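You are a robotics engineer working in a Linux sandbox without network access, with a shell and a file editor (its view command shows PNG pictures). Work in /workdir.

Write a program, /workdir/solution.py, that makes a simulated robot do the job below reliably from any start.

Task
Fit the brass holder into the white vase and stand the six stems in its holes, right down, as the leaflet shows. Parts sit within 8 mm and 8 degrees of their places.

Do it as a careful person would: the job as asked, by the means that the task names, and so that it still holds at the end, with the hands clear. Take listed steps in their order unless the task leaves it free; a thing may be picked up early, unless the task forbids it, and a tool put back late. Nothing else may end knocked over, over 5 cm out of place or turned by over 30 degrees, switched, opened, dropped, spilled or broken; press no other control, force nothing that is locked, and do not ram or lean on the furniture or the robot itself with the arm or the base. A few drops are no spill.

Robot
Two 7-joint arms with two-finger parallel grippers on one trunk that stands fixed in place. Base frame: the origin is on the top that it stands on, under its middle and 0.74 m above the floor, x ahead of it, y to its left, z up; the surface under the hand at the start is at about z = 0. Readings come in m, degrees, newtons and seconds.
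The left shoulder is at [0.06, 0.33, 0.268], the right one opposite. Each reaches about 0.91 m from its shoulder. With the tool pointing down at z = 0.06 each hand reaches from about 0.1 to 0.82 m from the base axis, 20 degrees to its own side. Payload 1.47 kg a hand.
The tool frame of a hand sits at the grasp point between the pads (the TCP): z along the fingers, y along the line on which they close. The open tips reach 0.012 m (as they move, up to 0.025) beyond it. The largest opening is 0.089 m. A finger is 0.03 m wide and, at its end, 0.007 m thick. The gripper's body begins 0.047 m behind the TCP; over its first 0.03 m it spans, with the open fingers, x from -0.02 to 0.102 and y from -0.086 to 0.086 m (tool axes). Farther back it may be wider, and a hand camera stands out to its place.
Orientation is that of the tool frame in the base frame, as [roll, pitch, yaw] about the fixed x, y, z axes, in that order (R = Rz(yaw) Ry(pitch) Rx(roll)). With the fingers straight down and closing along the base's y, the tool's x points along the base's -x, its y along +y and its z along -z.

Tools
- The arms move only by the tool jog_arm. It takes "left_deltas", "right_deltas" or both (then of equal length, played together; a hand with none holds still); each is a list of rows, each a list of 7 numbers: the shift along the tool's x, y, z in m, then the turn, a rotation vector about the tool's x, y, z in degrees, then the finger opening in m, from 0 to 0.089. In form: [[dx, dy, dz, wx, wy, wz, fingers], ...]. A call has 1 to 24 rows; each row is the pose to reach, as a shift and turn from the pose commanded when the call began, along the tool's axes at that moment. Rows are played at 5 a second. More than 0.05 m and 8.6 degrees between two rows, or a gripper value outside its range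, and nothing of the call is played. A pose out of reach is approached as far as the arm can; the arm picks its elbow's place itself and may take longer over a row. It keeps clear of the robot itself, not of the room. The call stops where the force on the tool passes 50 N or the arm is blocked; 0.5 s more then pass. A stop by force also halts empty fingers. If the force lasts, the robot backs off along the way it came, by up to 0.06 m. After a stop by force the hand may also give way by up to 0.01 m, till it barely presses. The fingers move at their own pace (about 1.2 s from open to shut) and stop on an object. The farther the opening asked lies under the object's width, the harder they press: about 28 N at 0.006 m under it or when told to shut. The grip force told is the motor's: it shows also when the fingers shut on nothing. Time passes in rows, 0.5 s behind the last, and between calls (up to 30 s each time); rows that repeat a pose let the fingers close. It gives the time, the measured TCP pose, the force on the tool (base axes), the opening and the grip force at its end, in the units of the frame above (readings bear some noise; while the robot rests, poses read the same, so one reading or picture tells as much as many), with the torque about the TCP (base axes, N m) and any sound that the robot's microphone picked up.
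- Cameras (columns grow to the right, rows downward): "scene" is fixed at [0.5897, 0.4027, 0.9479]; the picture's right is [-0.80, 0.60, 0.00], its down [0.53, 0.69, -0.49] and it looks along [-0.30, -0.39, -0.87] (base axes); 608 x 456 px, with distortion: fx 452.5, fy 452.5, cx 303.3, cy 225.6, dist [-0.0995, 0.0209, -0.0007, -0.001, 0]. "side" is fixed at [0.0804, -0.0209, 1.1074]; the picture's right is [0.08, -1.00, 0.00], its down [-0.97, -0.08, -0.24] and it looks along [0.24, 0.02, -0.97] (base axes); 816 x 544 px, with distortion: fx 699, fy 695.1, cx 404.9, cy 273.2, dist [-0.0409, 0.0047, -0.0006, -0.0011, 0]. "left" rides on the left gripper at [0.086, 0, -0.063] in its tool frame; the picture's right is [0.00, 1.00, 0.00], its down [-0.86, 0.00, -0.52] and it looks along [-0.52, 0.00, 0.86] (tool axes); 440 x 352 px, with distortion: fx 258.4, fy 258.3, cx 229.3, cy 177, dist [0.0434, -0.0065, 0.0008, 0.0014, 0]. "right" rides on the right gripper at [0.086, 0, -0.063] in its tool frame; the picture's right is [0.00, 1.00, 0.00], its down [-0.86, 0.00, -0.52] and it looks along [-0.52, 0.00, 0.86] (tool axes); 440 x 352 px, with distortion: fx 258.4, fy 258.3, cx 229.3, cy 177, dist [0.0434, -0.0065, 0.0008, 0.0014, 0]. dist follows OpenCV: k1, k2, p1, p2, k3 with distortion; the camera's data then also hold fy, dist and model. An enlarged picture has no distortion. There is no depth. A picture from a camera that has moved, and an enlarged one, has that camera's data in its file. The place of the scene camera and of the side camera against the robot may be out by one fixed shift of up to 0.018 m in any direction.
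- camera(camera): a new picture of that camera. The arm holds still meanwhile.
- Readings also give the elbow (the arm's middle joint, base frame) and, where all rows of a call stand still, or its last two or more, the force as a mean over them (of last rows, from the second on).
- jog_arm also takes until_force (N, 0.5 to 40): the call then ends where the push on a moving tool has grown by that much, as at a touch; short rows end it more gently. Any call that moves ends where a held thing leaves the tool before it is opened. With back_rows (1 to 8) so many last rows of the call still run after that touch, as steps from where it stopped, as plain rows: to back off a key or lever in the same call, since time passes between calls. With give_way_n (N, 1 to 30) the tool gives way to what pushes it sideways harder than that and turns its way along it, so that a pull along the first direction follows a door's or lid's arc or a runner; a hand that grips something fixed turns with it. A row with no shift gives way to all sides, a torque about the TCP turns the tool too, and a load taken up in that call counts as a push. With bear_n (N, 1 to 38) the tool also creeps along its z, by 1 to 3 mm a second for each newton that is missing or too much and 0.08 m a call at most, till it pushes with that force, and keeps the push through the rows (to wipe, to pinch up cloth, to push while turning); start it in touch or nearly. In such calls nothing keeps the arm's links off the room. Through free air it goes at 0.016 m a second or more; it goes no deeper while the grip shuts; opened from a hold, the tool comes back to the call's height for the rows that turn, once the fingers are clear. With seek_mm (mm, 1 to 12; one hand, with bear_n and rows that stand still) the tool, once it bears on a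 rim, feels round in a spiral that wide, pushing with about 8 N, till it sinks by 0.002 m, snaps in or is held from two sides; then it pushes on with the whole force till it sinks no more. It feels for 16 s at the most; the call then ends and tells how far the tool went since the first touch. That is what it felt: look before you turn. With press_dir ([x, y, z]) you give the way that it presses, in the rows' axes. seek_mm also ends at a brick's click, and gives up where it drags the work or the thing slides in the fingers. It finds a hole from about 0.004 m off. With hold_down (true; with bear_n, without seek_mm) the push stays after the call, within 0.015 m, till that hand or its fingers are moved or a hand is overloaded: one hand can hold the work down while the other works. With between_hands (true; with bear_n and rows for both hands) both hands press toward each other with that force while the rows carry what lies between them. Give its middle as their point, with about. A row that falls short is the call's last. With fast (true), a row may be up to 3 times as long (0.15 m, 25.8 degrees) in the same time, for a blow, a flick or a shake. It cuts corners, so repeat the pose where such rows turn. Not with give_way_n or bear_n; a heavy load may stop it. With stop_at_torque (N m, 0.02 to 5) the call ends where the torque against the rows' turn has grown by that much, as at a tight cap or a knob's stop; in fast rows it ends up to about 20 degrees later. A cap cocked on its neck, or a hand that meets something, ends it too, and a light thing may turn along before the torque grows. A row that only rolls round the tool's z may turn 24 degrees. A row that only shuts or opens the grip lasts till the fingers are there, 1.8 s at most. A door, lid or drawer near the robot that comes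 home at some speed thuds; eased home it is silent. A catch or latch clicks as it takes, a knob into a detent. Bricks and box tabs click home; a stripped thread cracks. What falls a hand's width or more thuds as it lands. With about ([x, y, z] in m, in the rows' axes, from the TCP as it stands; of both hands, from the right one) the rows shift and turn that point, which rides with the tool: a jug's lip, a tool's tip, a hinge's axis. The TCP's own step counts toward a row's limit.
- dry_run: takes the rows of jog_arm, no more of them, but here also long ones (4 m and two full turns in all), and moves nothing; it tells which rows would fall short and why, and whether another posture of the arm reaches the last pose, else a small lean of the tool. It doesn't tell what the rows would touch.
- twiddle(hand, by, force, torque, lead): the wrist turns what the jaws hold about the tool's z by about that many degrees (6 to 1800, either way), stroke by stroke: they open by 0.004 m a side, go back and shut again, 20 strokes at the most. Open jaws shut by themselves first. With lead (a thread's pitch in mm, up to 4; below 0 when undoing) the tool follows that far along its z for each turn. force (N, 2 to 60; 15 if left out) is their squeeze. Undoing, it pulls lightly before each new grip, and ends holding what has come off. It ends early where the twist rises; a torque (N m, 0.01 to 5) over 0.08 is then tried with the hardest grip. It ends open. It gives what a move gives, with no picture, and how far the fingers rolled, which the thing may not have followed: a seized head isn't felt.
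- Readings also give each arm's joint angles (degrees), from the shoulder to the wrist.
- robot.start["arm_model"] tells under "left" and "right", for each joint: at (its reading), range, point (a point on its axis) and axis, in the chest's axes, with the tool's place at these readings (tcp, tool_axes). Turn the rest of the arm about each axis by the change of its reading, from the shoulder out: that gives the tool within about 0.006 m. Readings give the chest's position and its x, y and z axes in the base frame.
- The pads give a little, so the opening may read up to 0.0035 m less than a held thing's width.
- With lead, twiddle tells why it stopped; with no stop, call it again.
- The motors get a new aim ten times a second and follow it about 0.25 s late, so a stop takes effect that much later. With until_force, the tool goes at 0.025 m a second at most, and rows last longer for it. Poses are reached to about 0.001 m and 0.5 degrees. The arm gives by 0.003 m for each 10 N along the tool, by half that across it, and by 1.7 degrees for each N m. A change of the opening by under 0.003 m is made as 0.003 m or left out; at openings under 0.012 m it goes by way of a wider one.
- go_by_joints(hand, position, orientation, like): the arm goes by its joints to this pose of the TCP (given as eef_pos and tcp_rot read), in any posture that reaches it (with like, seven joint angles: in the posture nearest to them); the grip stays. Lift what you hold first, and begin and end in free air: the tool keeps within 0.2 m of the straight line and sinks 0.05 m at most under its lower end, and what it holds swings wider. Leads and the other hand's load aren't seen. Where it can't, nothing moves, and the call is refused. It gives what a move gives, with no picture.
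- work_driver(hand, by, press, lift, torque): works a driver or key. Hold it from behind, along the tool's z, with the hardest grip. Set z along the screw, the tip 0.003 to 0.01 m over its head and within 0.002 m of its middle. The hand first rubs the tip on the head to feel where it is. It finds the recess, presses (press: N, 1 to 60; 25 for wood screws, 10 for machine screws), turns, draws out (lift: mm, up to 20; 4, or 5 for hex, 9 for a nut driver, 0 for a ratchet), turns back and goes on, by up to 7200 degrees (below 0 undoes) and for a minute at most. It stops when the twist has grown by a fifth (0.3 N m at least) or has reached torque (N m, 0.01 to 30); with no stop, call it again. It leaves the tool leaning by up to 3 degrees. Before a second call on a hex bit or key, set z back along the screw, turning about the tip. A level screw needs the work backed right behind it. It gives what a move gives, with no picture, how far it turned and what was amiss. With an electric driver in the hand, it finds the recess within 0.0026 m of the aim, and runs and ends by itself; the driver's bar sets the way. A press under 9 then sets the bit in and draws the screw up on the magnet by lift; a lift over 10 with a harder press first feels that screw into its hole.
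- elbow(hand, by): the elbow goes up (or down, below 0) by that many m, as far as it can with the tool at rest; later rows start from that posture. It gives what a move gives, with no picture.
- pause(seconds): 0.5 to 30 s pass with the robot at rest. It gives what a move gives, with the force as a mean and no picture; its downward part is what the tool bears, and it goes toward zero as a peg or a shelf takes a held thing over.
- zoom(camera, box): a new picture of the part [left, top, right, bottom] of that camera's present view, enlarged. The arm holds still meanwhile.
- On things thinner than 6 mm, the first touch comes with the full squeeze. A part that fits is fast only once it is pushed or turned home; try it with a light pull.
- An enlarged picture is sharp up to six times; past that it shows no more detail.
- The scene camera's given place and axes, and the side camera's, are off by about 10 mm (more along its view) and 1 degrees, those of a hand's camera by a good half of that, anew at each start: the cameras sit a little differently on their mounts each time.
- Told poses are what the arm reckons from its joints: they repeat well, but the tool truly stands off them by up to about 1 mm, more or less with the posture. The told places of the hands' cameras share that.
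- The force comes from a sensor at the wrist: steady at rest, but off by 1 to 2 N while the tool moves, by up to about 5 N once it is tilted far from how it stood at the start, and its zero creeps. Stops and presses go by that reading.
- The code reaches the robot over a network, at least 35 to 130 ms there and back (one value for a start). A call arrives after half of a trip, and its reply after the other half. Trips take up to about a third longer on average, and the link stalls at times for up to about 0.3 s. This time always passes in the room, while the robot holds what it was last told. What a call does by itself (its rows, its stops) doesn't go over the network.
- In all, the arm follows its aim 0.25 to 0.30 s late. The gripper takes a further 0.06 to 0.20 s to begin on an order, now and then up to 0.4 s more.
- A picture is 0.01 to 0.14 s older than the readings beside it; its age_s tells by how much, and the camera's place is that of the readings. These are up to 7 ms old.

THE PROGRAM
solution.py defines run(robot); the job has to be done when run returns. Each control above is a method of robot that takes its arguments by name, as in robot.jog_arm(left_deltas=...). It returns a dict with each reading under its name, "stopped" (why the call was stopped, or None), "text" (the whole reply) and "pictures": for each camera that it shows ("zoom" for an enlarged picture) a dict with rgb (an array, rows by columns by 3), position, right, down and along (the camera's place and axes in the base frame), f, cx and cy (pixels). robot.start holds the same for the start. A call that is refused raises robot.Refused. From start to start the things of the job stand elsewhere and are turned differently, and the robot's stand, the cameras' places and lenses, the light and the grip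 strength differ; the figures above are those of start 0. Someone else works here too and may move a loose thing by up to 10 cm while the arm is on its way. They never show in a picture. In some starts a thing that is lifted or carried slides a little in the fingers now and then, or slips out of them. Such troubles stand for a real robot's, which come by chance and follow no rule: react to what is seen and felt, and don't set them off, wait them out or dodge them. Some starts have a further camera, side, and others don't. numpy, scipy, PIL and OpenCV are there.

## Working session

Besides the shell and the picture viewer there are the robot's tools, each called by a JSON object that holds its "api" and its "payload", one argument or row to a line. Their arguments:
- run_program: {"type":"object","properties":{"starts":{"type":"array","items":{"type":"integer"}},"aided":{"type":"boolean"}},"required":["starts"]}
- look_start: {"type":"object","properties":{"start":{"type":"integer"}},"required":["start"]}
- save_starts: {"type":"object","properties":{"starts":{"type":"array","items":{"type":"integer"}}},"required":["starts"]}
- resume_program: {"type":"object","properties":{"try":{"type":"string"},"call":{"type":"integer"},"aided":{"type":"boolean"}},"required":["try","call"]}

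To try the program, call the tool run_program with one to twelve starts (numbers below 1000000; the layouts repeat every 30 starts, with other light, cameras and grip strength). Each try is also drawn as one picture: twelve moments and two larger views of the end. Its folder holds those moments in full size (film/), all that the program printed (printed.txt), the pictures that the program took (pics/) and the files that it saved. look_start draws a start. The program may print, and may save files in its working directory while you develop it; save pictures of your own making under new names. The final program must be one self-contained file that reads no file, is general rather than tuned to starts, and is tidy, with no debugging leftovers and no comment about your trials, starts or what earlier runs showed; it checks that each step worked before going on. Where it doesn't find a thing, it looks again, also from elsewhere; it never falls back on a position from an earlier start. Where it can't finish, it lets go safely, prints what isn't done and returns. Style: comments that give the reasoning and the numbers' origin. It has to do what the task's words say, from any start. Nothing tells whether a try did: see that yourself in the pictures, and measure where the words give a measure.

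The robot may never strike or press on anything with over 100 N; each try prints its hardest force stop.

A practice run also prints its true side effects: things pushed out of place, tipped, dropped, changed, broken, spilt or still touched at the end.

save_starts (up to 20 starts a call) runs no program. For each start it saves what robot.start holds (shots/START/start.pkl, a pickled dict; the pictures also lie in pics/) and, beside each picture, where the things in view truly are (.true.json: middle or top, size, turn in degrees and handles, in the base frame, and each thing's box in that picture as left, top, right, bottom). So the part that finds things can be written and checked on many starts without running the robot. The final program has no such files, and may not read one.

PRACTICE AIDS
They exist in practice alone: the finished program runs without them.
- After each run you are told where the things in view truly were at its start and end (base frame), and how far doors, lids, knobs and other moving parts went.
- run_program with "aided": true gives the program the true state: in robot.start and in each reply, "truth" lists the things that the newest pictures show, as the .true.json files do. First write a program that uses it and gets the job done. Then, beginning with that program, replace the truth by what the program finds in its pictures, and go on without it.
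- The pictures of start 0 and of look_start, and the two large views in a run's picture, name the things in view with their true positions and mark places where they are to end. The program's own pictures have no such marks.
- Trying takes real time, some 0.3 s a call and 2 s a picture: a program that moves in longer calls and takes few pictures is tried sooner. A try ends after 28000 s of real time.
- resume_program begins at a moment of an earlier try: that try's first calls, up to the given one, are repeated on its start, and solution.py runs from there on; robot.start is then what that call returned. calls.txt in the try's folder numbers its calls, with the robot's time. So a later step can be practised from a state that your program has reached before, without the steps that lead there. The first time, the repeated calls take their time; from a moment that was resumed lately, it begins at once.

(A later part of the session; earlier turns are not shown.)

View /workdir/tmp/m1.png

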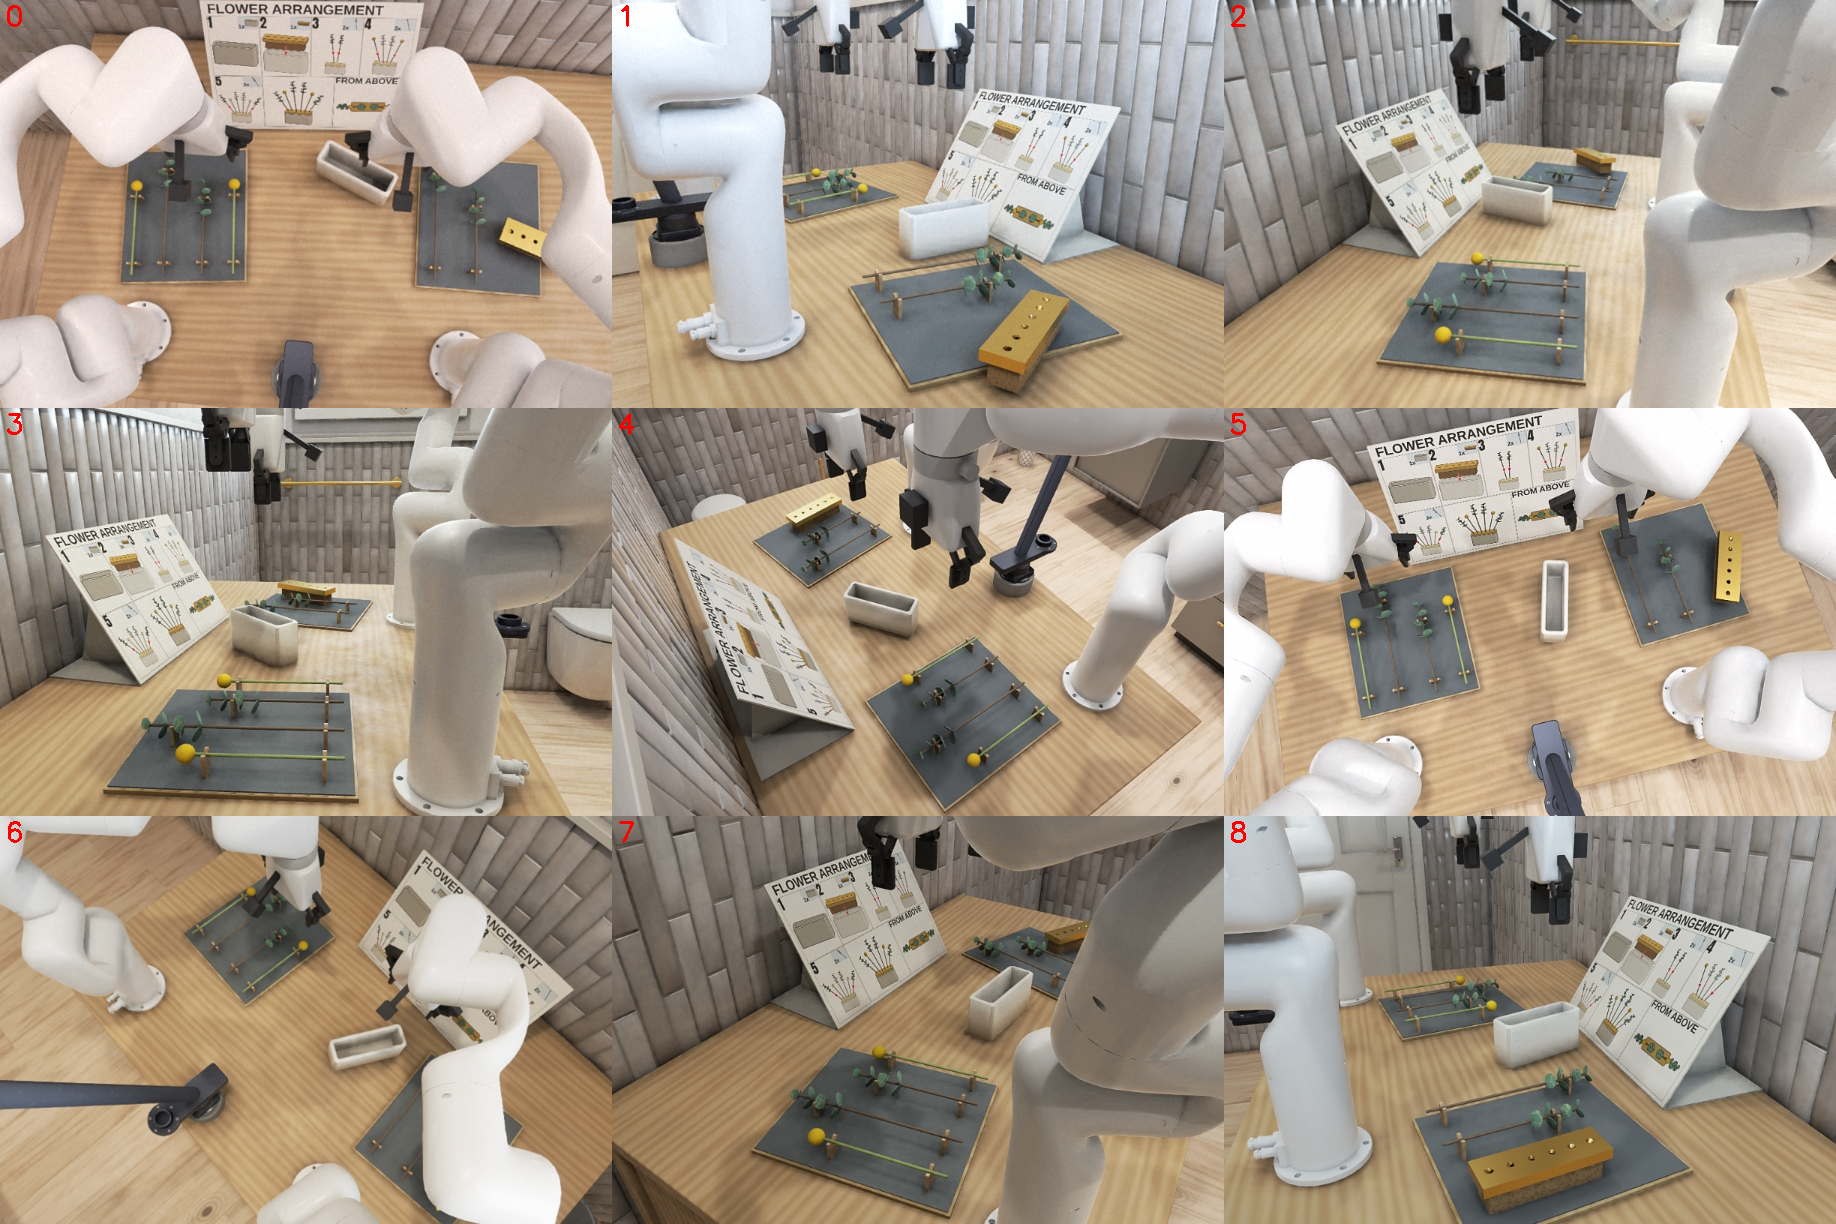

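View /workdir/tmp/m2.png

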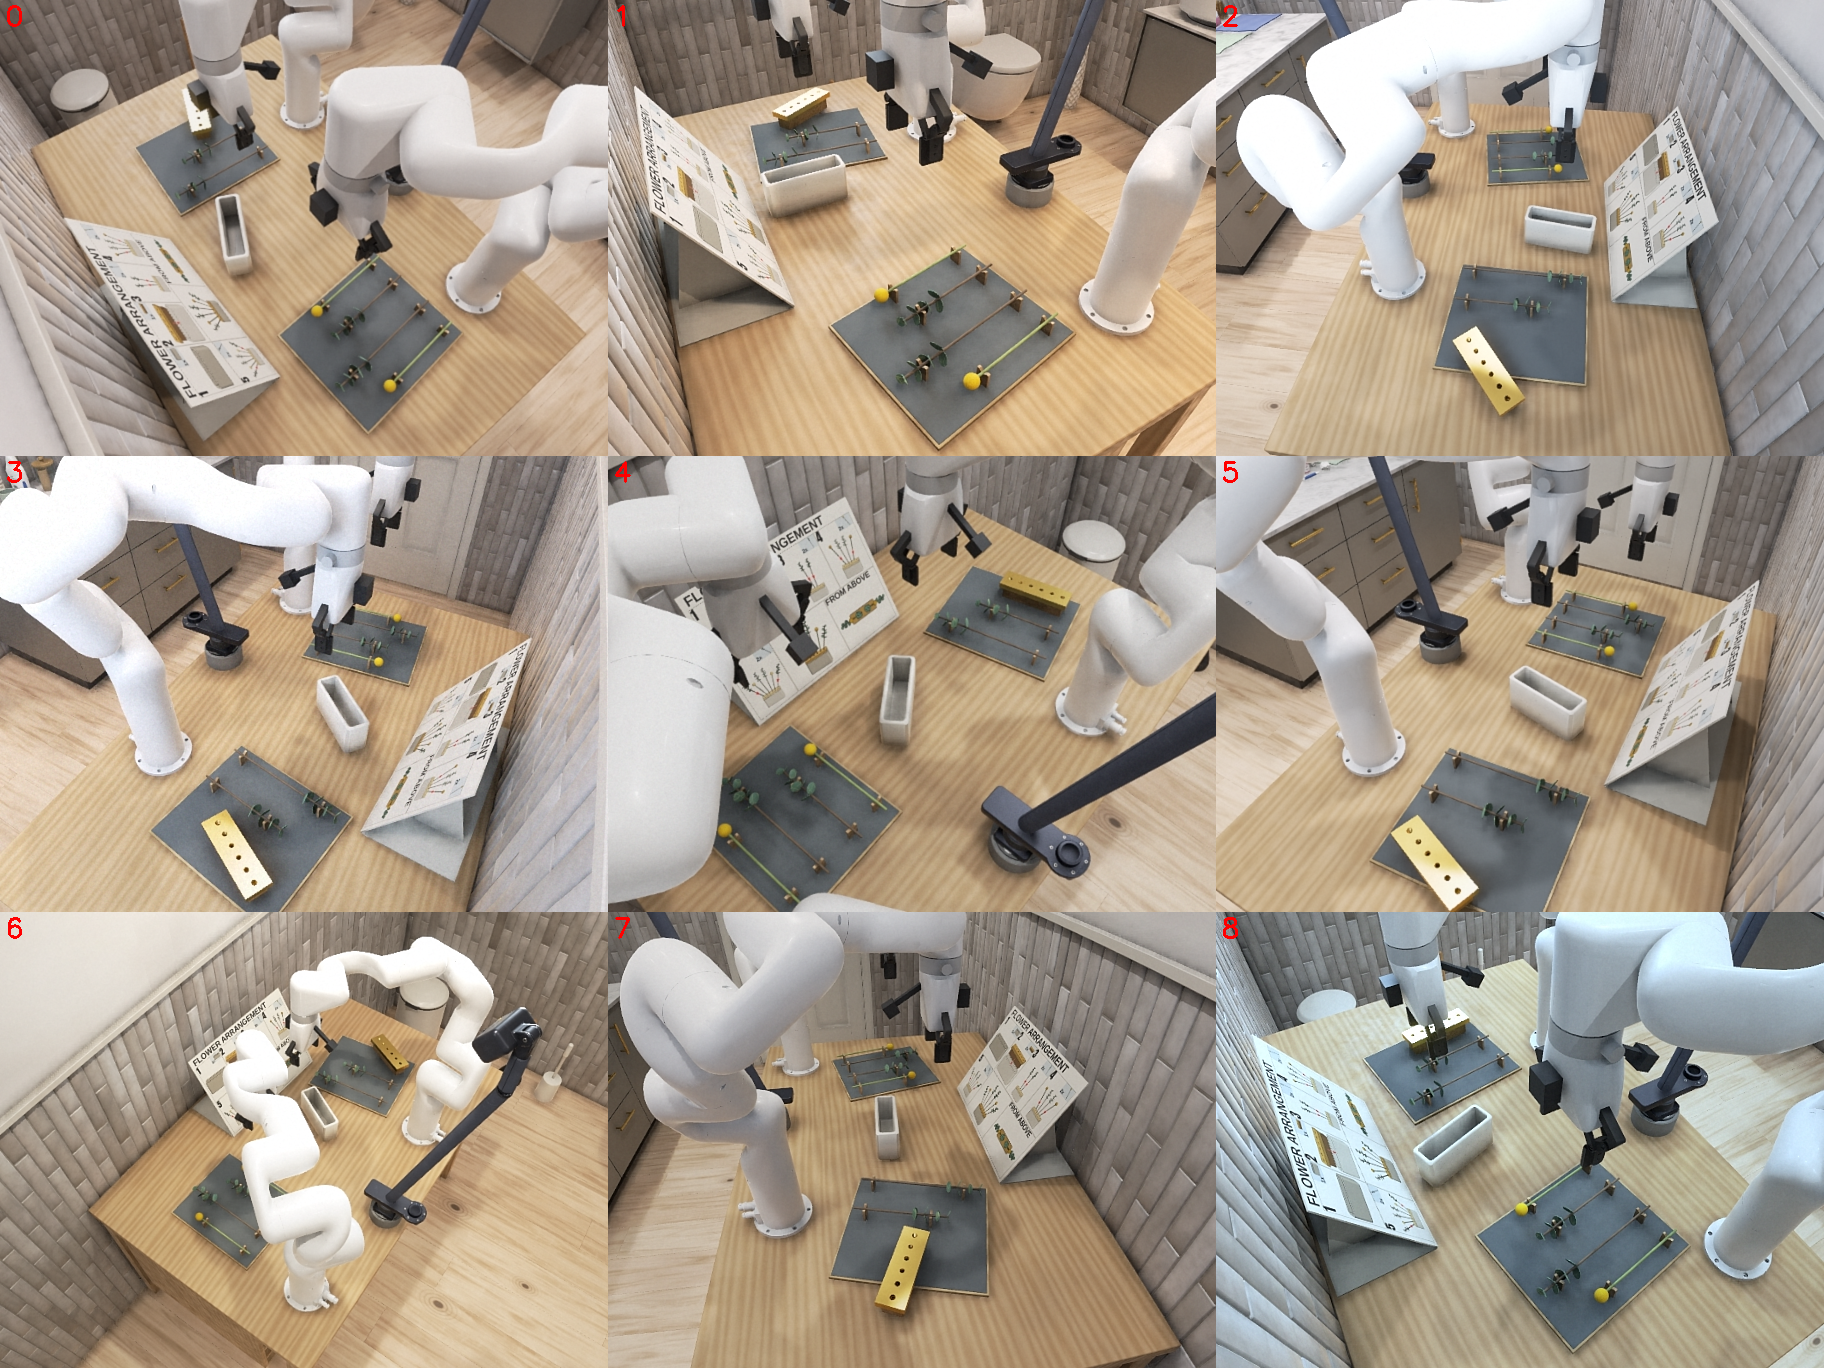

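```bash
cd /workdir; cat > tmp/summ.py <<'E'
import json,pickle,glob
def truth(i):
    th={}
    for c in ['side','scene','left','right']:
        try: j=json.load(open(f'shots/{i}/pics/000_{c}.true.json'))
        except: continue
        for t in j['things']:
            th[(t['name'],tuple(t['centre']))]=t
    return list(th.values())
if __name__=='__main__':
  for i in range(30):
    s=pickle.load(open(f'shots/{i}/start.pkl','rb'))
    T=truth(i)
    o=f'{i:2d} '
    for n in ['white vase','brass stem holder','vase parts board','vase fittings board','vase leaflet']:
        for t in T:
            if t['name']==n: o+=f"{n.split()[-1][:4]} {t['centre'][0]:.3f} {t['centre'][1]:6.3f} {t['yaw']:4.0f}"+(f" t{t['tilt']}" if 'holder' in n else '')+' | '
    print(o,len(T), s['left_eef_pos'][2], s['right_eef_pos'][2])
E
python3 tmp/summ.py
```

```text
 0 vase 0.432 -0.086   66 | hold 0.310 -0.479   71 t0 | boar 0.317  0.274  -84 | boar 0.355 -0.364  -90 | leaf 0.636  0.029  -86 |  11 0.3555 0.3282
 1 vase 0.436 -0.191   -1 | hold 0.333 -0.547   30 t0 | boar 0.337  0.246  -77 | boar 0.346 -0.418  -97 | leaf 0.644 -0.128  -90 |  11 0.3181 0.3112
 2 vase 0.425 -0.174  172 | hold 0.305 -0.555  130 t8 | boar 0.337  0.185  -80 | boar 0.345 -0.414  -91 | leaf 0.645 -0.139  -90 |  11 0.3436 0.3694
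 3 vase 0.375 -0.073  -41 | hold 0.346 -0.469  151 t0 | boar 0.322  0.247  -85 | boar 0.328 -0.391 -100 | leaf 0.634 -0.105  -94 |  11 0.3761 0.3159
 4 vase 0.349 -0.070  128 | hold 0.322 -0.521   13 t0 | boar 0.333  0.230  -87 | boar 0.343 -0.434  -77 | leaf 0.631 -0.061  -90 |  11 0.3758 0.3339
 5 vase 0.326 -0.085  165 | hold 0.317 -0.489  -22 t0 | boar 0.323  0.254  -88 | boar 0.346 -0.379  -87 | leaf 0.596  0.008  -90 |  11 0.2765 0.3754
 6 vase 0.356 -0.166  -28 | hold 0.302 -0.532  154 t0 | boar 0.376  0.242  -92 | boar 0.342 -0.425  -84 | leaf 0.631 -0.168  -93 |  11 0.323 0.2857
 7 vase 0.312 -0.105   86 | hold 0.298 -0.526 -115 t0 | boar 0.339  0.250  -78 | boar 0.338 -0.414 -106 | leaf 0.651 -0.104  -90 |  11 0.3651 0.3146
 8 vase 0.429 -0.111 -161 | hold 0.321 -0.478    9 t0 | boar 0.304  0.176  -80 | boar 0.349 -0.393  -81 | leaf 0.646 -0.148  -88 |  11 0.3412 0.2853
 9 vase 0.448 -0.147   58 | hold 0.353 -0.563 -142 t8 | boar 0.311  0.185  -91 | boar 0.323 -0.416  -86 | leaf 0.637 -0.063  -91 |  11 0.3231 0.3
10 vase 0.354 -0.250  166 | hold 0.401 -0.572  -41 t0 | boar 0.310  0.148  -71 | boar 0.344 -0.478 -103 | leaf 0.640 -0.253  -91 |  11 0.3293 0.2868
11 vase 0.304 -0.024 -165 | hold 0.359 -0.524   74 t7 | boar 0.342  0.227  -81 | boar 0.334 -0.386  -87 | leaf 0.640 -0.051  -92 |  11 0.3245 0.3266
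12 vase 0.432 -0.052  154 | hold 0.316 -0.478  -74 t0 | boar 0.333  0.218  -88 | boar 0.325 -0.367 -108 | leaf 0.645 -0.091  -89 |  11 0.2877 0.3024
13 vase 0.370 -0.182   33 | hold 0.309 -0.544  -12 t0 | boar 0.339  0.158  -81 | boar 0.365 -0.443  -90 | leaf 0.642 -0.147  -88 |  11 0.2972 0.2922
14 vase 0.404 -0.081  166 | hold 0.294 -0.503  175 t0 | boar 0.339  0.239  -99 | boar 0.308 -0.412  -97 | leaf 0.650 -0.064  -89 |  11 0.2967 0.3724
15 vase 0.371 -0.099  -82 | hold 0.315 -0.475  -29 t0 | boar 0.348  0.241  -86 | boar 0.321 -0.391 -103 | leaf 0.614 -0.167  -90 |  11 0.2742 0.2836
16 vase 0.362 -0.097   -2 | hold 0.337 -0.576   46 t7 | boar 0.354  0.171  -81 | boar 0.365 -0.422  -84 | leaf 0.644 -0.084  -89 |  11 0.3343 0.3167
17 vase 0.348 -0.081  -19 | hold 0.337 -0.507   28 t0 | boar 0.346  0.184  -73 | boar 0.363 -0.411  -91 | leaf 0.649 -0.093  -90 |  11 0.3071 0.2952
18 vase 0.339 -0.128 -115 | hold 0.305 -0.540  116 t0 | boar 0.303  0.197  -75 | boar 0.352 -0.412  -80 | leaf 0.643 -0.110  -90 |  11 0.3354 0.3189
19 vase 0.318 -0.196  167 | hold 0.356 -0.606  134 t8 | boar 0.316  0.126  -82 | boar 0.347 -0.456  -99 | leaf 0.650 -0.160  -89 |  11 0.37 0.3178
20 vase 0.394 -0.162  -45 | hold 0.397 -0.499   18 t0 | boar 0.336  0.176  -73 | boar 0.330 -0.413  -87 | leaf 0.640 -0.109  -88 |  11 0.3073 0.3433
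21 vase 0.393 -0.151   44 | hold 0.298 -0.491  166 t0 | boar 0.330  0.179  -88 | boar 0.355 -0.404  -83 | leaf 0.642 -0.026  -89 |  11 0.3412 0.3711
22 vase 0.329 -0.124  131 | hold 0.301 -0.510  124 t0 | boar 0.315  0.248 -103 | boar 0.326 -0.402 -101 | leaf 0.638 -0.107  -91 |  11 0.2786 0.3129
23 vase 0.401 -0.144   -9 | hold 0.328 -0.561   20 t0 | boar 0.330  0.185  -85 | boar 0.359 -0.430  -89 | leaf 0.646 -0.057  -92 |  11 0.3481 0.2947
24 vase 0.432 -0.155 -178 | hold 0.384 -0.534  171 t0 | boar 0.358  0.192  -96 | boar 0.335 -0.478  -93 | leaf 0.646 -0.145  -91 |  11 0.3033 0.2698
25 vase 0.306 -0.096  -55 | hold 0.279 -0.482 -176 t0 | boar 0.303  0.294  -81 | boar 0.293 -0.347  -87 | leaf 0.597 -0.028  -90 |  11 0.355 0.35
26 vase 0.331 -0.153  -71 | hold 0.374 -0.532  -32 t0 | boar 0.320  0.219  -76 | boar 0.353 -0.406  -96 | leaf 0.643 -0.077  -88 |  11 0.3242 0.3443
27 vase 0.424 -0.095  -30 | hold 0.386 -0.479  -63 t7 | boar 0.343  0.260  -99 | boar 0.381 -0.337  -90 | leaf 0.643 -0.060  -90 |  11 0.3272 0.3456
28 vase 0.326 -0.107  156 | hold 0.306 -0.469  -43 t0 | boar 0.319  0.242  -73 | boar 0.339 -0.358  -80 | leaf 0.630 -0.035  -91 |  11 0.3639 0.3103
29 vase 0.426 -0.170 -148 | hold 0.387 -0.472  168 t0 | boar 0.309  0.208  -69 | boar 0.314 -0.403  -91 | leaf 0.631 -0.164  -90 |  11 0.2839 0.3055
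```

```bash
cd /workdir; cat > solution.py <<'E'
import numpy as np
from scipy.spatial.transform import Rotation as Rot
def run(robot):
    print(robot.start.keys())
    print(robot.start.get('truth'))
    r=robot.zoom(camera='side',box=[266,0,566,180]); print(r['text']); print({k:v for k,v in r['pictures']['zoom'].items() if k!='rgb'}, r['pictures']['zoom']['rgb'].shape)
    robot.zoom(camera='side',box=[340,15,420,100])
    robot.zoom(camera='side',box=[410,15,550,100])
    robot.zoom(camera='side',box=[280,95,440,175])
    robot.zoom(camera='left',box=[40,190,130,260])
    robot.zoom(camera='left',box=[120,185,200,260])
    robot.zoom(camera='side',box=[655,280,735,355])
    robot.zoom(camera='side',box=[160,195,335,385])
    robot.zoom(camera='right',box=[195,85,340,190])
    r=robot.jog_arm(right_deltas=[[0,-0.04*i,0,0,0,0,0.089] for i in range(1,9)]); print(r['text']); print(r['pictures'].keys())
    r=robot.jog_arm(right_deltas=[[0.01*i,0,0.03*i,0,0,0,0.089] for i in range(1,7)]); print(r['text']); print(r['pictures'].keys())
    r=robot.camera(camera='right'); print(r['text']); print(r.keys())
    r=robot.zoom(camera='right',box=[100,0,340,200])
    try:
        r=robot.dry_run(right_deltas=[[0,0,0,0,-90,0,0.089]]); print(r)
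    except Exception as e: print(e)
E
```

```text
(no output)
```

{"api": "run_program", "payload": {
  "starts": [0],
  "aided": true
}}

```text
start 0: the program ran to its end; ended at 6 s after 14 calls; force stops 0; side effects: none; picture: runs/004_start0/film.png
truly, at the start (base frame, m): white vase middle [0.432, -0.086, 0.043], turned 66.0 degrees; brass stem holder middle [0.31, -0.479, 0.032], turned 71.0 degrees; yellow drumstick flower middle [0.274, 0.37, 0.036], turned -84.0 degrees; long eucalyptus sprig middle [0.313, 0.309, 0.036], turned -84.0 degrees; short eucalyptus sprig middle [0.289, 0.226, 0.036], turned -84.0 degrees; yellow drumstick flower middle [0.297, 0.161, 0.036], turned -84.0 degrees; long eucalyptus sprig middle [0.354, -0.264, 0.036], turned -90.0 degrees; short eucalyptus sprig middle [0.322, -0.349, 0.036], turned -90.0 degrees; vase parts board middle [0.317, 0.274, 0.02], turned -84.0 degrees; vase leaflet middle [0.636, 0.029, 0.133], turned -86.0 degrees; vase fittings board middle [0.355, -0.364, 0.02], turned -90.0 degrees
truly, at the end (base frame, m): white vase middle [0.432, -0.086, 0.043], turned 66.0 degrees; brass stem holder middle [0.31, -0.479, 0.032], turned 71.0 degrees; yellow drumstick flower middle [0.274, 0.37, 0.036], turned -84.0 degrees; long eucalyptus sprig middle [0.313, 0.309, 0.036], turned -84.0 degrees; short eucalyptus sprig middle [0.289, 0.226, 0.036], turned -84.0 degrees; yellow drumstick flower middle [0.297, 0.161, 0.036], turned -84.0 degrees; long eucalyptus sprig middle [0.354, -0.264, 0.036], turned -90.0 degrees; short eucalyptus sprig middle [0.322, -0.349, 0.036], turned -90.0 degrees; vase fittings board middle [0.355, -0.364, 0.02], turned -90.0 degrees; vase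 parts board middle [0.317, 0.274, 0.02], turned -84.0 degrees; vase leaflet middle [0.636, 0.029, 0.133], turned -86.0 degrees
ght_moment: [0.0, 0.03, 0.01]
right_opening: 0.0887
right_grip_force: 0.0
right_joint angles: [36.5, -61.6, -57.2, 156.8, -49.6, 75.6, -163.4]
right_elbow: [-0.11, -0.5111, 0.4319]
right joints allow a turn about the tool's z of: [360.0, -20.0]
chest position: [-0.0001, -0.0, 0.2681]
chest axes: [[1.0, 0.0, 0.0], [0.0, 1.0, 0.0], [0.0, 0.0, 1.0]]
dict_keys([])
taken
dict_keys(['stopped', 'text', 'taken', 'truth', 'pictures'])
{'stopped': None, 'text': 'right hand would fall short: row 1 (row 1: joint 2, 4, 7 at its end (1 is at the shoulder); short by 0.001 m and 55.0 degrees; another posture of the arm reaches the last pose)', 'right hand would fall short': 'row 1 (row 1: joint 2, 4, 7 at its end (1 is at the shoulder); short by 0.001 m and 55.0 degrees; another posture of the arm reaches the last pose)', 'truth': [{'name': 'white vase', 'centre': [0.432, -0.086, 0.043], 'size': [0.168, 0.056, 0.085], 'yaw': 66.0, 'tilt': 0, 'foot_top_z': [0.0, 0.085]}, {'name': 'brass stem holder', 'centre': [0.31, -0.479, 0.032], 'size': [0.166, 0.052, 0.046], 'yaw': 71.0, 'tilt': 0, 'foot_top_z': [0.009, 0.055]}, {'name': 'yellow drumstick flower', 'centre': [0.274, 0.37, 0.036], 'size': [0.024, 0.024, 0.205], 'yaw': -84.0, 'tilt': 90, 'foot_top_z': [0.024, 0.048]}, {'name': 'long eucalyptus sprig', 'centre': [0.313, 0.309, 0.036], 'size': [0.037, 0.037, 0.269], 'yaw': -84.0, 'tilt': 90, 'foot_top_z': [0.018, 0.055]}, {'name': 'short eucalyptus sprig', 'centre': [0.289, 0.226, 0.036], 'size': [0.037, 0.037, 0.204], 'yaw': -84.0, 'tilt': 90, 'foot_top_z': [0.017, 0.055]}, {'name': 'yellow drumstick flower', 'centre': [0.297, 0.161, 0.036], 'size': [0.024, 0.024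, 0.205], 'yaw': -84.0, 'tilt': 90, 'foot_top_z': [0.024, 0.048]}, {'name': 'long eucalyptus sprig', 'centre': [0.354, -0.264, 0.036], 'size': [0.037, 0.037, 0.269], 'yaw': -90.0, 'tilt': 90, 'foot_top_z': [0.018, 0.055]}, {'name': 'short eucalyptus sprig', 'centre': [0.322, -0.349, 0.036], 'size': [0.037, 0.037, 0.204], 'yaw': -90.0, 'tilt': 90, 'foot_top_z': [0.018, 0.055]}, {'name': 'vase fittings board', 'centre': [0.355, -0.364, 0.02], 'size': [0.27, 0.3, 0.04], 'yaw': -90.0, 'tilt': 0, 'foot_top_z': [0.0, 0.04]}, {'name': 'vase parts board', 'centre': [0.317, 0.274, 0.02], 'size': [0.27, 0.3, 0.04], 'yaw': -84.0, 'tilt': 0, 'foot_top_z': [0.0, 0.04]}, {'name': 'vase leaflet', 'centre': [0.636, 0.029, 0.133], 'size': [0.42, 0.193, 0.265], 'yaw': -86.0, 'tilt': 0, 'foot_top_z': [0.0, 0.265]}], 'pictures': {}}
```

```bash
cd /workdir; ls -R runs/004_start0; cat runs/004_start0/calls.txt; cut -c1-400 runs/004_start0/printed.txt | head -70; cat runs/004_start0/pics/001*.json
```

```text
runs/004_start0:
calls.txt
film
film.png
pics
printed.txt
solution.py

runs/004_start0/film:
00_0s.png
01_0s.png
02_0s.png
03_6s.png
04_6s.png
05_6s.png
06_6s.png
07_6s.png
08_6s.png
09_6s.png
10_6s.png
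11_6s.png

runs/004_start0/pics:
000_left.json
000_left.png
000_right.json
000_right.png
000_scene.json
000_scene.png
000_side.json
000_side.png
001_zoom.json
001_zoom.png
002_zoom.json
002_zoom.png
003_zoom.json
003_zoom.png
004_zoom.json
004_zoom.png
005_zoom.json
005_zoom.png
006_zoom.json
006_zoom.png
007_zoom.json
007_zoom.png
008_zoom.json
008_zoom.png
009_zoom.json
009_zoom.png
013_right.json
013_right.png
014_zoom.json
014_zoom.png
1 0.1 s zoom
2 0.1 s zoom
3 0.2 s zoom
4 0.2 s zoom
5 0.3 s zoom
6 0.4 s zoom
7 0.4 s zoom
8 0.5 s zoom
9 0.5 s zoom
10 3.5 s jog_arm
11 6.1 s jog_arm
12 6.1 s camera
13 6.2 s zoom
14 6.2 s dry_run
dict_keys(['stopped', 'text', 't', 'left_eef_pos', 'left_tcp_rot', 'left_contact_force', 'left_moment', 'left_opening', 'left_grip_force', 'left_joint angles', 'left_elbow', 'right_eef_pos', 'right_tcp_rot', 'right_contact_force', 'right_moment', 'right_opening', 'right_grip_force', 'right_joint angles', 'right_elbow', 'chest position', 'chest axes', 'truth', 'pictures', 'arm_model'])
[{'name': 'white vase', 'centre': [0.432, -0.086, 0.043], 'size': [0.168, 0.056, 0.085], 'yaw': 66.0, 'tilt': 0, 'foot_top_z': [0.0, 0.085]}, {'name': 'brass stem holder', 'centre': [0.31, -0.479, 0.032], 'size': [0.166, 0.052, 0.046], 'yaw': 71.0, 'tilt': 0, 'foot_top_z': [0.009, 0.055]}, {'name': 'yellow drumstick flower', 'centre': [0.274, 0.37, 0.036], 'size': [0.024, 0.024, 0.205], 'yaw': -84
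2.70 times; it has an f, cx and cy of its own
{'position': array([ 0.0804, -0.0209,  1.1074]), 'right': array([ 0.0845, -0.9964,  0.    ]), 'down': array([-0.9664, -0.082 , -0.2437]), 'along': array([ 0.2428,  0.0206, -0.9698]), 'f': 1886.6, 'cx': 377.0, 'cy': 762.1, 'age_s': 0.08} (542, 816, 3)
t: 3.5
left_eef_pos: [0.3503, 0.1752, 0.3554]
left_tcp_rot: [180.0, 0.0, 179.9]
left_contact_force: [-0.1, 0.1, -0.1]
left_moment: [-0.01, -0.01, 0.01]
left_opening: 0.0887
left_grip_force: 0.0
left_joint angles: [61.4, -32.2, -23.8, 122.5, -12.5, 87.5, -138.7]
left_elbow: [0.0228, 0.4408, 0.5421]
right_eef_pos: [0.3698, -0.4466, 0.3279]
right_tcp_rot: [179.9, -0.1, 179.9]
right_contact_force: [0.0, -0.2, 0.2]
right_moment: [0.03, 0.0, 0.0]
right_opening: 0.0887
right_grip_force: 0.1
right_joint angles: [49.6, -49.6, -45.2, 124.9, -32.7, 94.1, -166.0]
right_elbow: [-0.041, -0.5059, 0.4858]
right joints allow a turn about the tool's z of: [360.0, -50.0]
chest position: [-0.0001, -0.0, 0.2681]
chest axes: [[1.0, 0.0, 0.0], [0.0, 1.0, 0.0], [0.0, 0.0, 1.0]]
dict_keys([])
t: 6.1
left_eef_pos: [0.3503, 0.1752, 0.3554]
left_tcp_rot: [180.0, 0.0, 179.9]
left_contact_force: [0.0, 0.0, 0.0]
left_moment: [-0.01, 0.0, 0.0]
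left_opening: 0.0887
left_grip_force: 0.0
left_joint angles: [61.4, -32.2, -23.8, 122.5, -12.5, 87.5, -138.7]
left_elbow: [0.0229, 0.4419, 0.542]
right_eef_pos: [0.309, -0.4475, 0.1483]
right_tcp_rot: [179.9, -0.1, 179.9]
right_contact_force: [0.1, 0.0, -0.1]
right_moment: [0.0, 0.03, 0.01]
right_opening: 0.0887
right_grip_force: 0.0
right_joint angles: [36.5, -61.6, -57.2, 156.8, -49.6, 75.6, -163.4]
right_elbow: [-0.11, -0.5111, 0.4319]
right joints allow a turn about the tool's z of: [360.0, -20.0]
chest position: [-0.0001, -0.0, 0.2681]
chest axes: [[1.0, 0.0, 0.0], [0.0, 1.0, 0.0], [0.0, 0.0, 1.0]]
dict_keys([])
taken
dict_keys(['stopped', 'text', 'taken', 'truth', 'pictures'])
{'stopped': None, 'text': 'right hand would fall short: row 1 (row 1: joint 2, 4, 7 at its end (1 is at the shoulder); short by 0.001 m and 55.0 degrees; another posture of the arm reaches the last pose)', 'right hand would fall short': 'row 1 (row 1: joint 2, 4, 7 at its end (1 is at the shoulder); short by 0.001 m and 55.0 degrees; another posture of the arm reaches the last pose)', 'truth': [{'
{"position": [0.0804, -0.0209, 1.1074], "right": [0.0845, -0.9964, 0.0], "down": [-0.9664, -0.082, -0.2437], "along": [0.2428, 0.0206, -0.9698], "f": 1886.6, "cx": 377.0, "cy": 762.1, "age_s": 0.08}
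```

View /workdir/runs/004_start0/film.png

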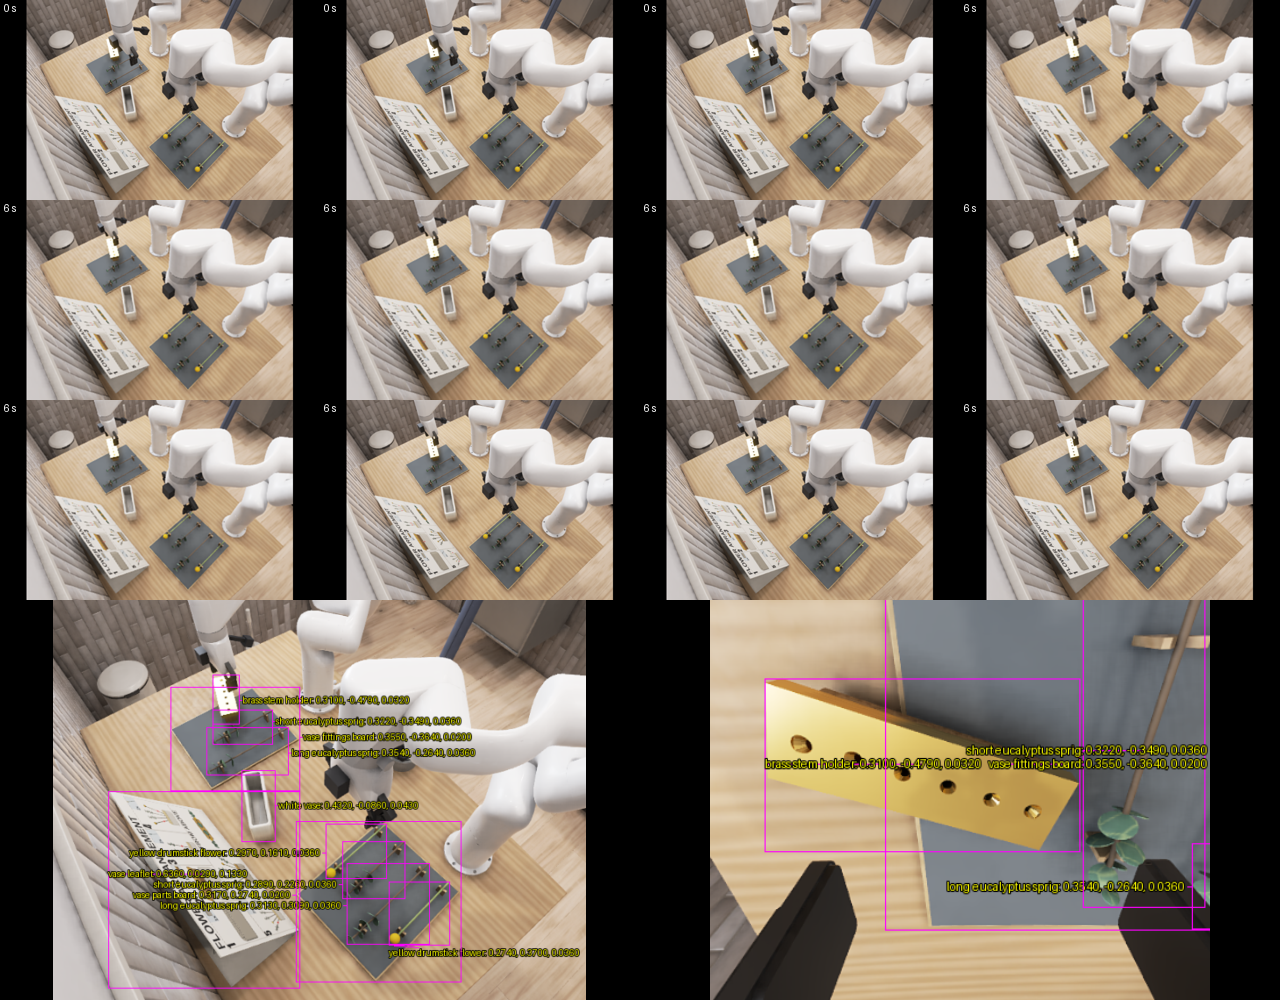

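View /workdir/runs/004_start0/pics/001_zoom.png

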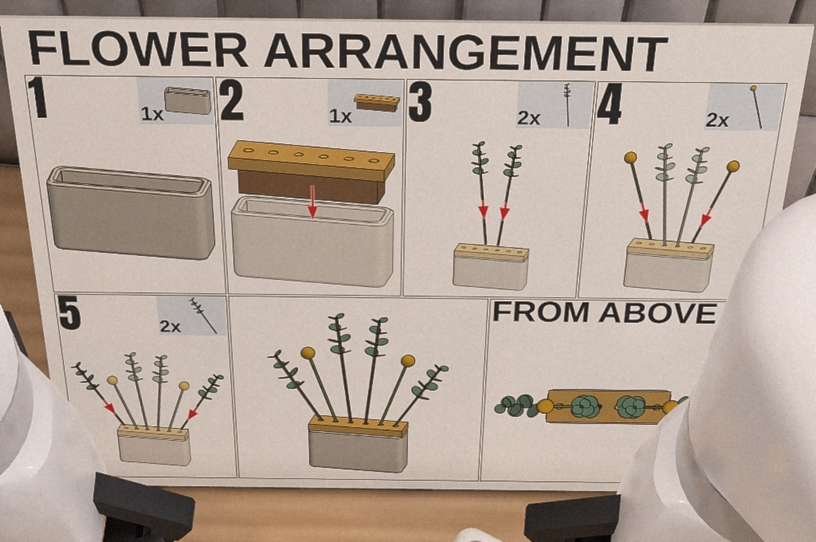

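```bash
cd /workdir; cat > tmp/m.py <<'E'
import cv2,numpy as np,sys
out=sys.argv[1]; ncol=int(sys.argv[2]); W=int(sys.argv[3])
ims=[]
for f in sys.argv[4:]:
    im=cv2.imread(f); s=W/im.shape[1]; im=cv2.resize(im,None,fx=s,fy=s,interpolation=cv2.INTER_AREA if s<1 else cv2.INTER_CUBIC)
    cv2.putText(im,f.split('/')[-1][:-4],(3,14),0,0.5,(0,0,255),1)
    ims.append(im)
H=max(i.shape[0] for i in ims)
ims=[np.pad(i,((0,H-i.shape[0]),(0,max(0,W-i.shape[1])),(0,0)))[:,:W] for i in ims]
while len(ims)%ncol: ims.append(ims[0]*0)
cv2.imwrite(out,np.vstack([np.hstack(ims[i:i+ncol]) for i in range(0,len(ims),ncol)]))
E
P=runs/004_start0/pics; python3 tmp/m.py tmp/m1.png 2 816 $P/002_zoom.png $P/003_zoom.png $P/004_zoom.png $P/005_zoom.png;  python3 tmp/m.py tmp/m2.png 2 750 $P/006_zoom.png $P/008_zoom.png $P/009_zoom.png $P/014_zoom.png; python3 -c "
import cv2,glob
for f in sorted(glob.glob('$P/*zoom.png')): print(f,cv2.imread(f).shape, open(f[:-3]+'json').read()[-60:])"
```

```text
runs/004_start0/pics/001_zoom.png (542, 816, 3) 9698], "f": 1886.6, "cx": 377.0, "cy": 762.1, "age_s": 0.08}
runs/004_start0/pics/002_zoom.png (542, 816, 3) 98], "f": 4380.7, "cx": 564.1, "cy": 1635.4, "age_s": 0.083}
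runs/004_start0/pics/003_zoom.png (542, 816, 3) 98], "f": 4039.5, "cx": -29.8, "cy": 1530.6, "age_s": 0.077}
runs/004_start0/pics/004_zoom.png (542, 816, 3) 698], "f": 3554.5, "cx": 636.8, "cy": 979.1, "age_s": 0.104}
runs/004_start0/pics/005_zoom.png (351, 440, 3) 558], "f": 1298.6, "cx": 934.7, "cy": -63.0, "age_s": 0.078}
runs/004_start0/pics/006_zoom.png (351, 440, 3) 558], "f": 1213.5, "cx": 543.4, "cy": -37.2, "age_s": 0.094}
runs/004_start0/pics/007_zoom.png (542, 816, 3) 8], "f": 4962.2, "cx": -1670.8, "cy": -49.0, "age_s": 0.097}
runs/004_start0/pics/008_zoom.png (542, 816, 3) 698], "f": 1972.4, "cx": 853.8, "cy": 222.5, "age_s": 0.101}
runs/004_start0/pics/009_zoom.png (351, 440, 3) 8575], "f": 790.0, "cx": 104.7, "cy": 295.4, "age_s": 0.094}
runs/004_start0/pics/014_zoom.png (351, 440, 3) 8573], "f": 459.6, "cx": 236.4, "cy": 309.7, "age_s": 0.102}
```

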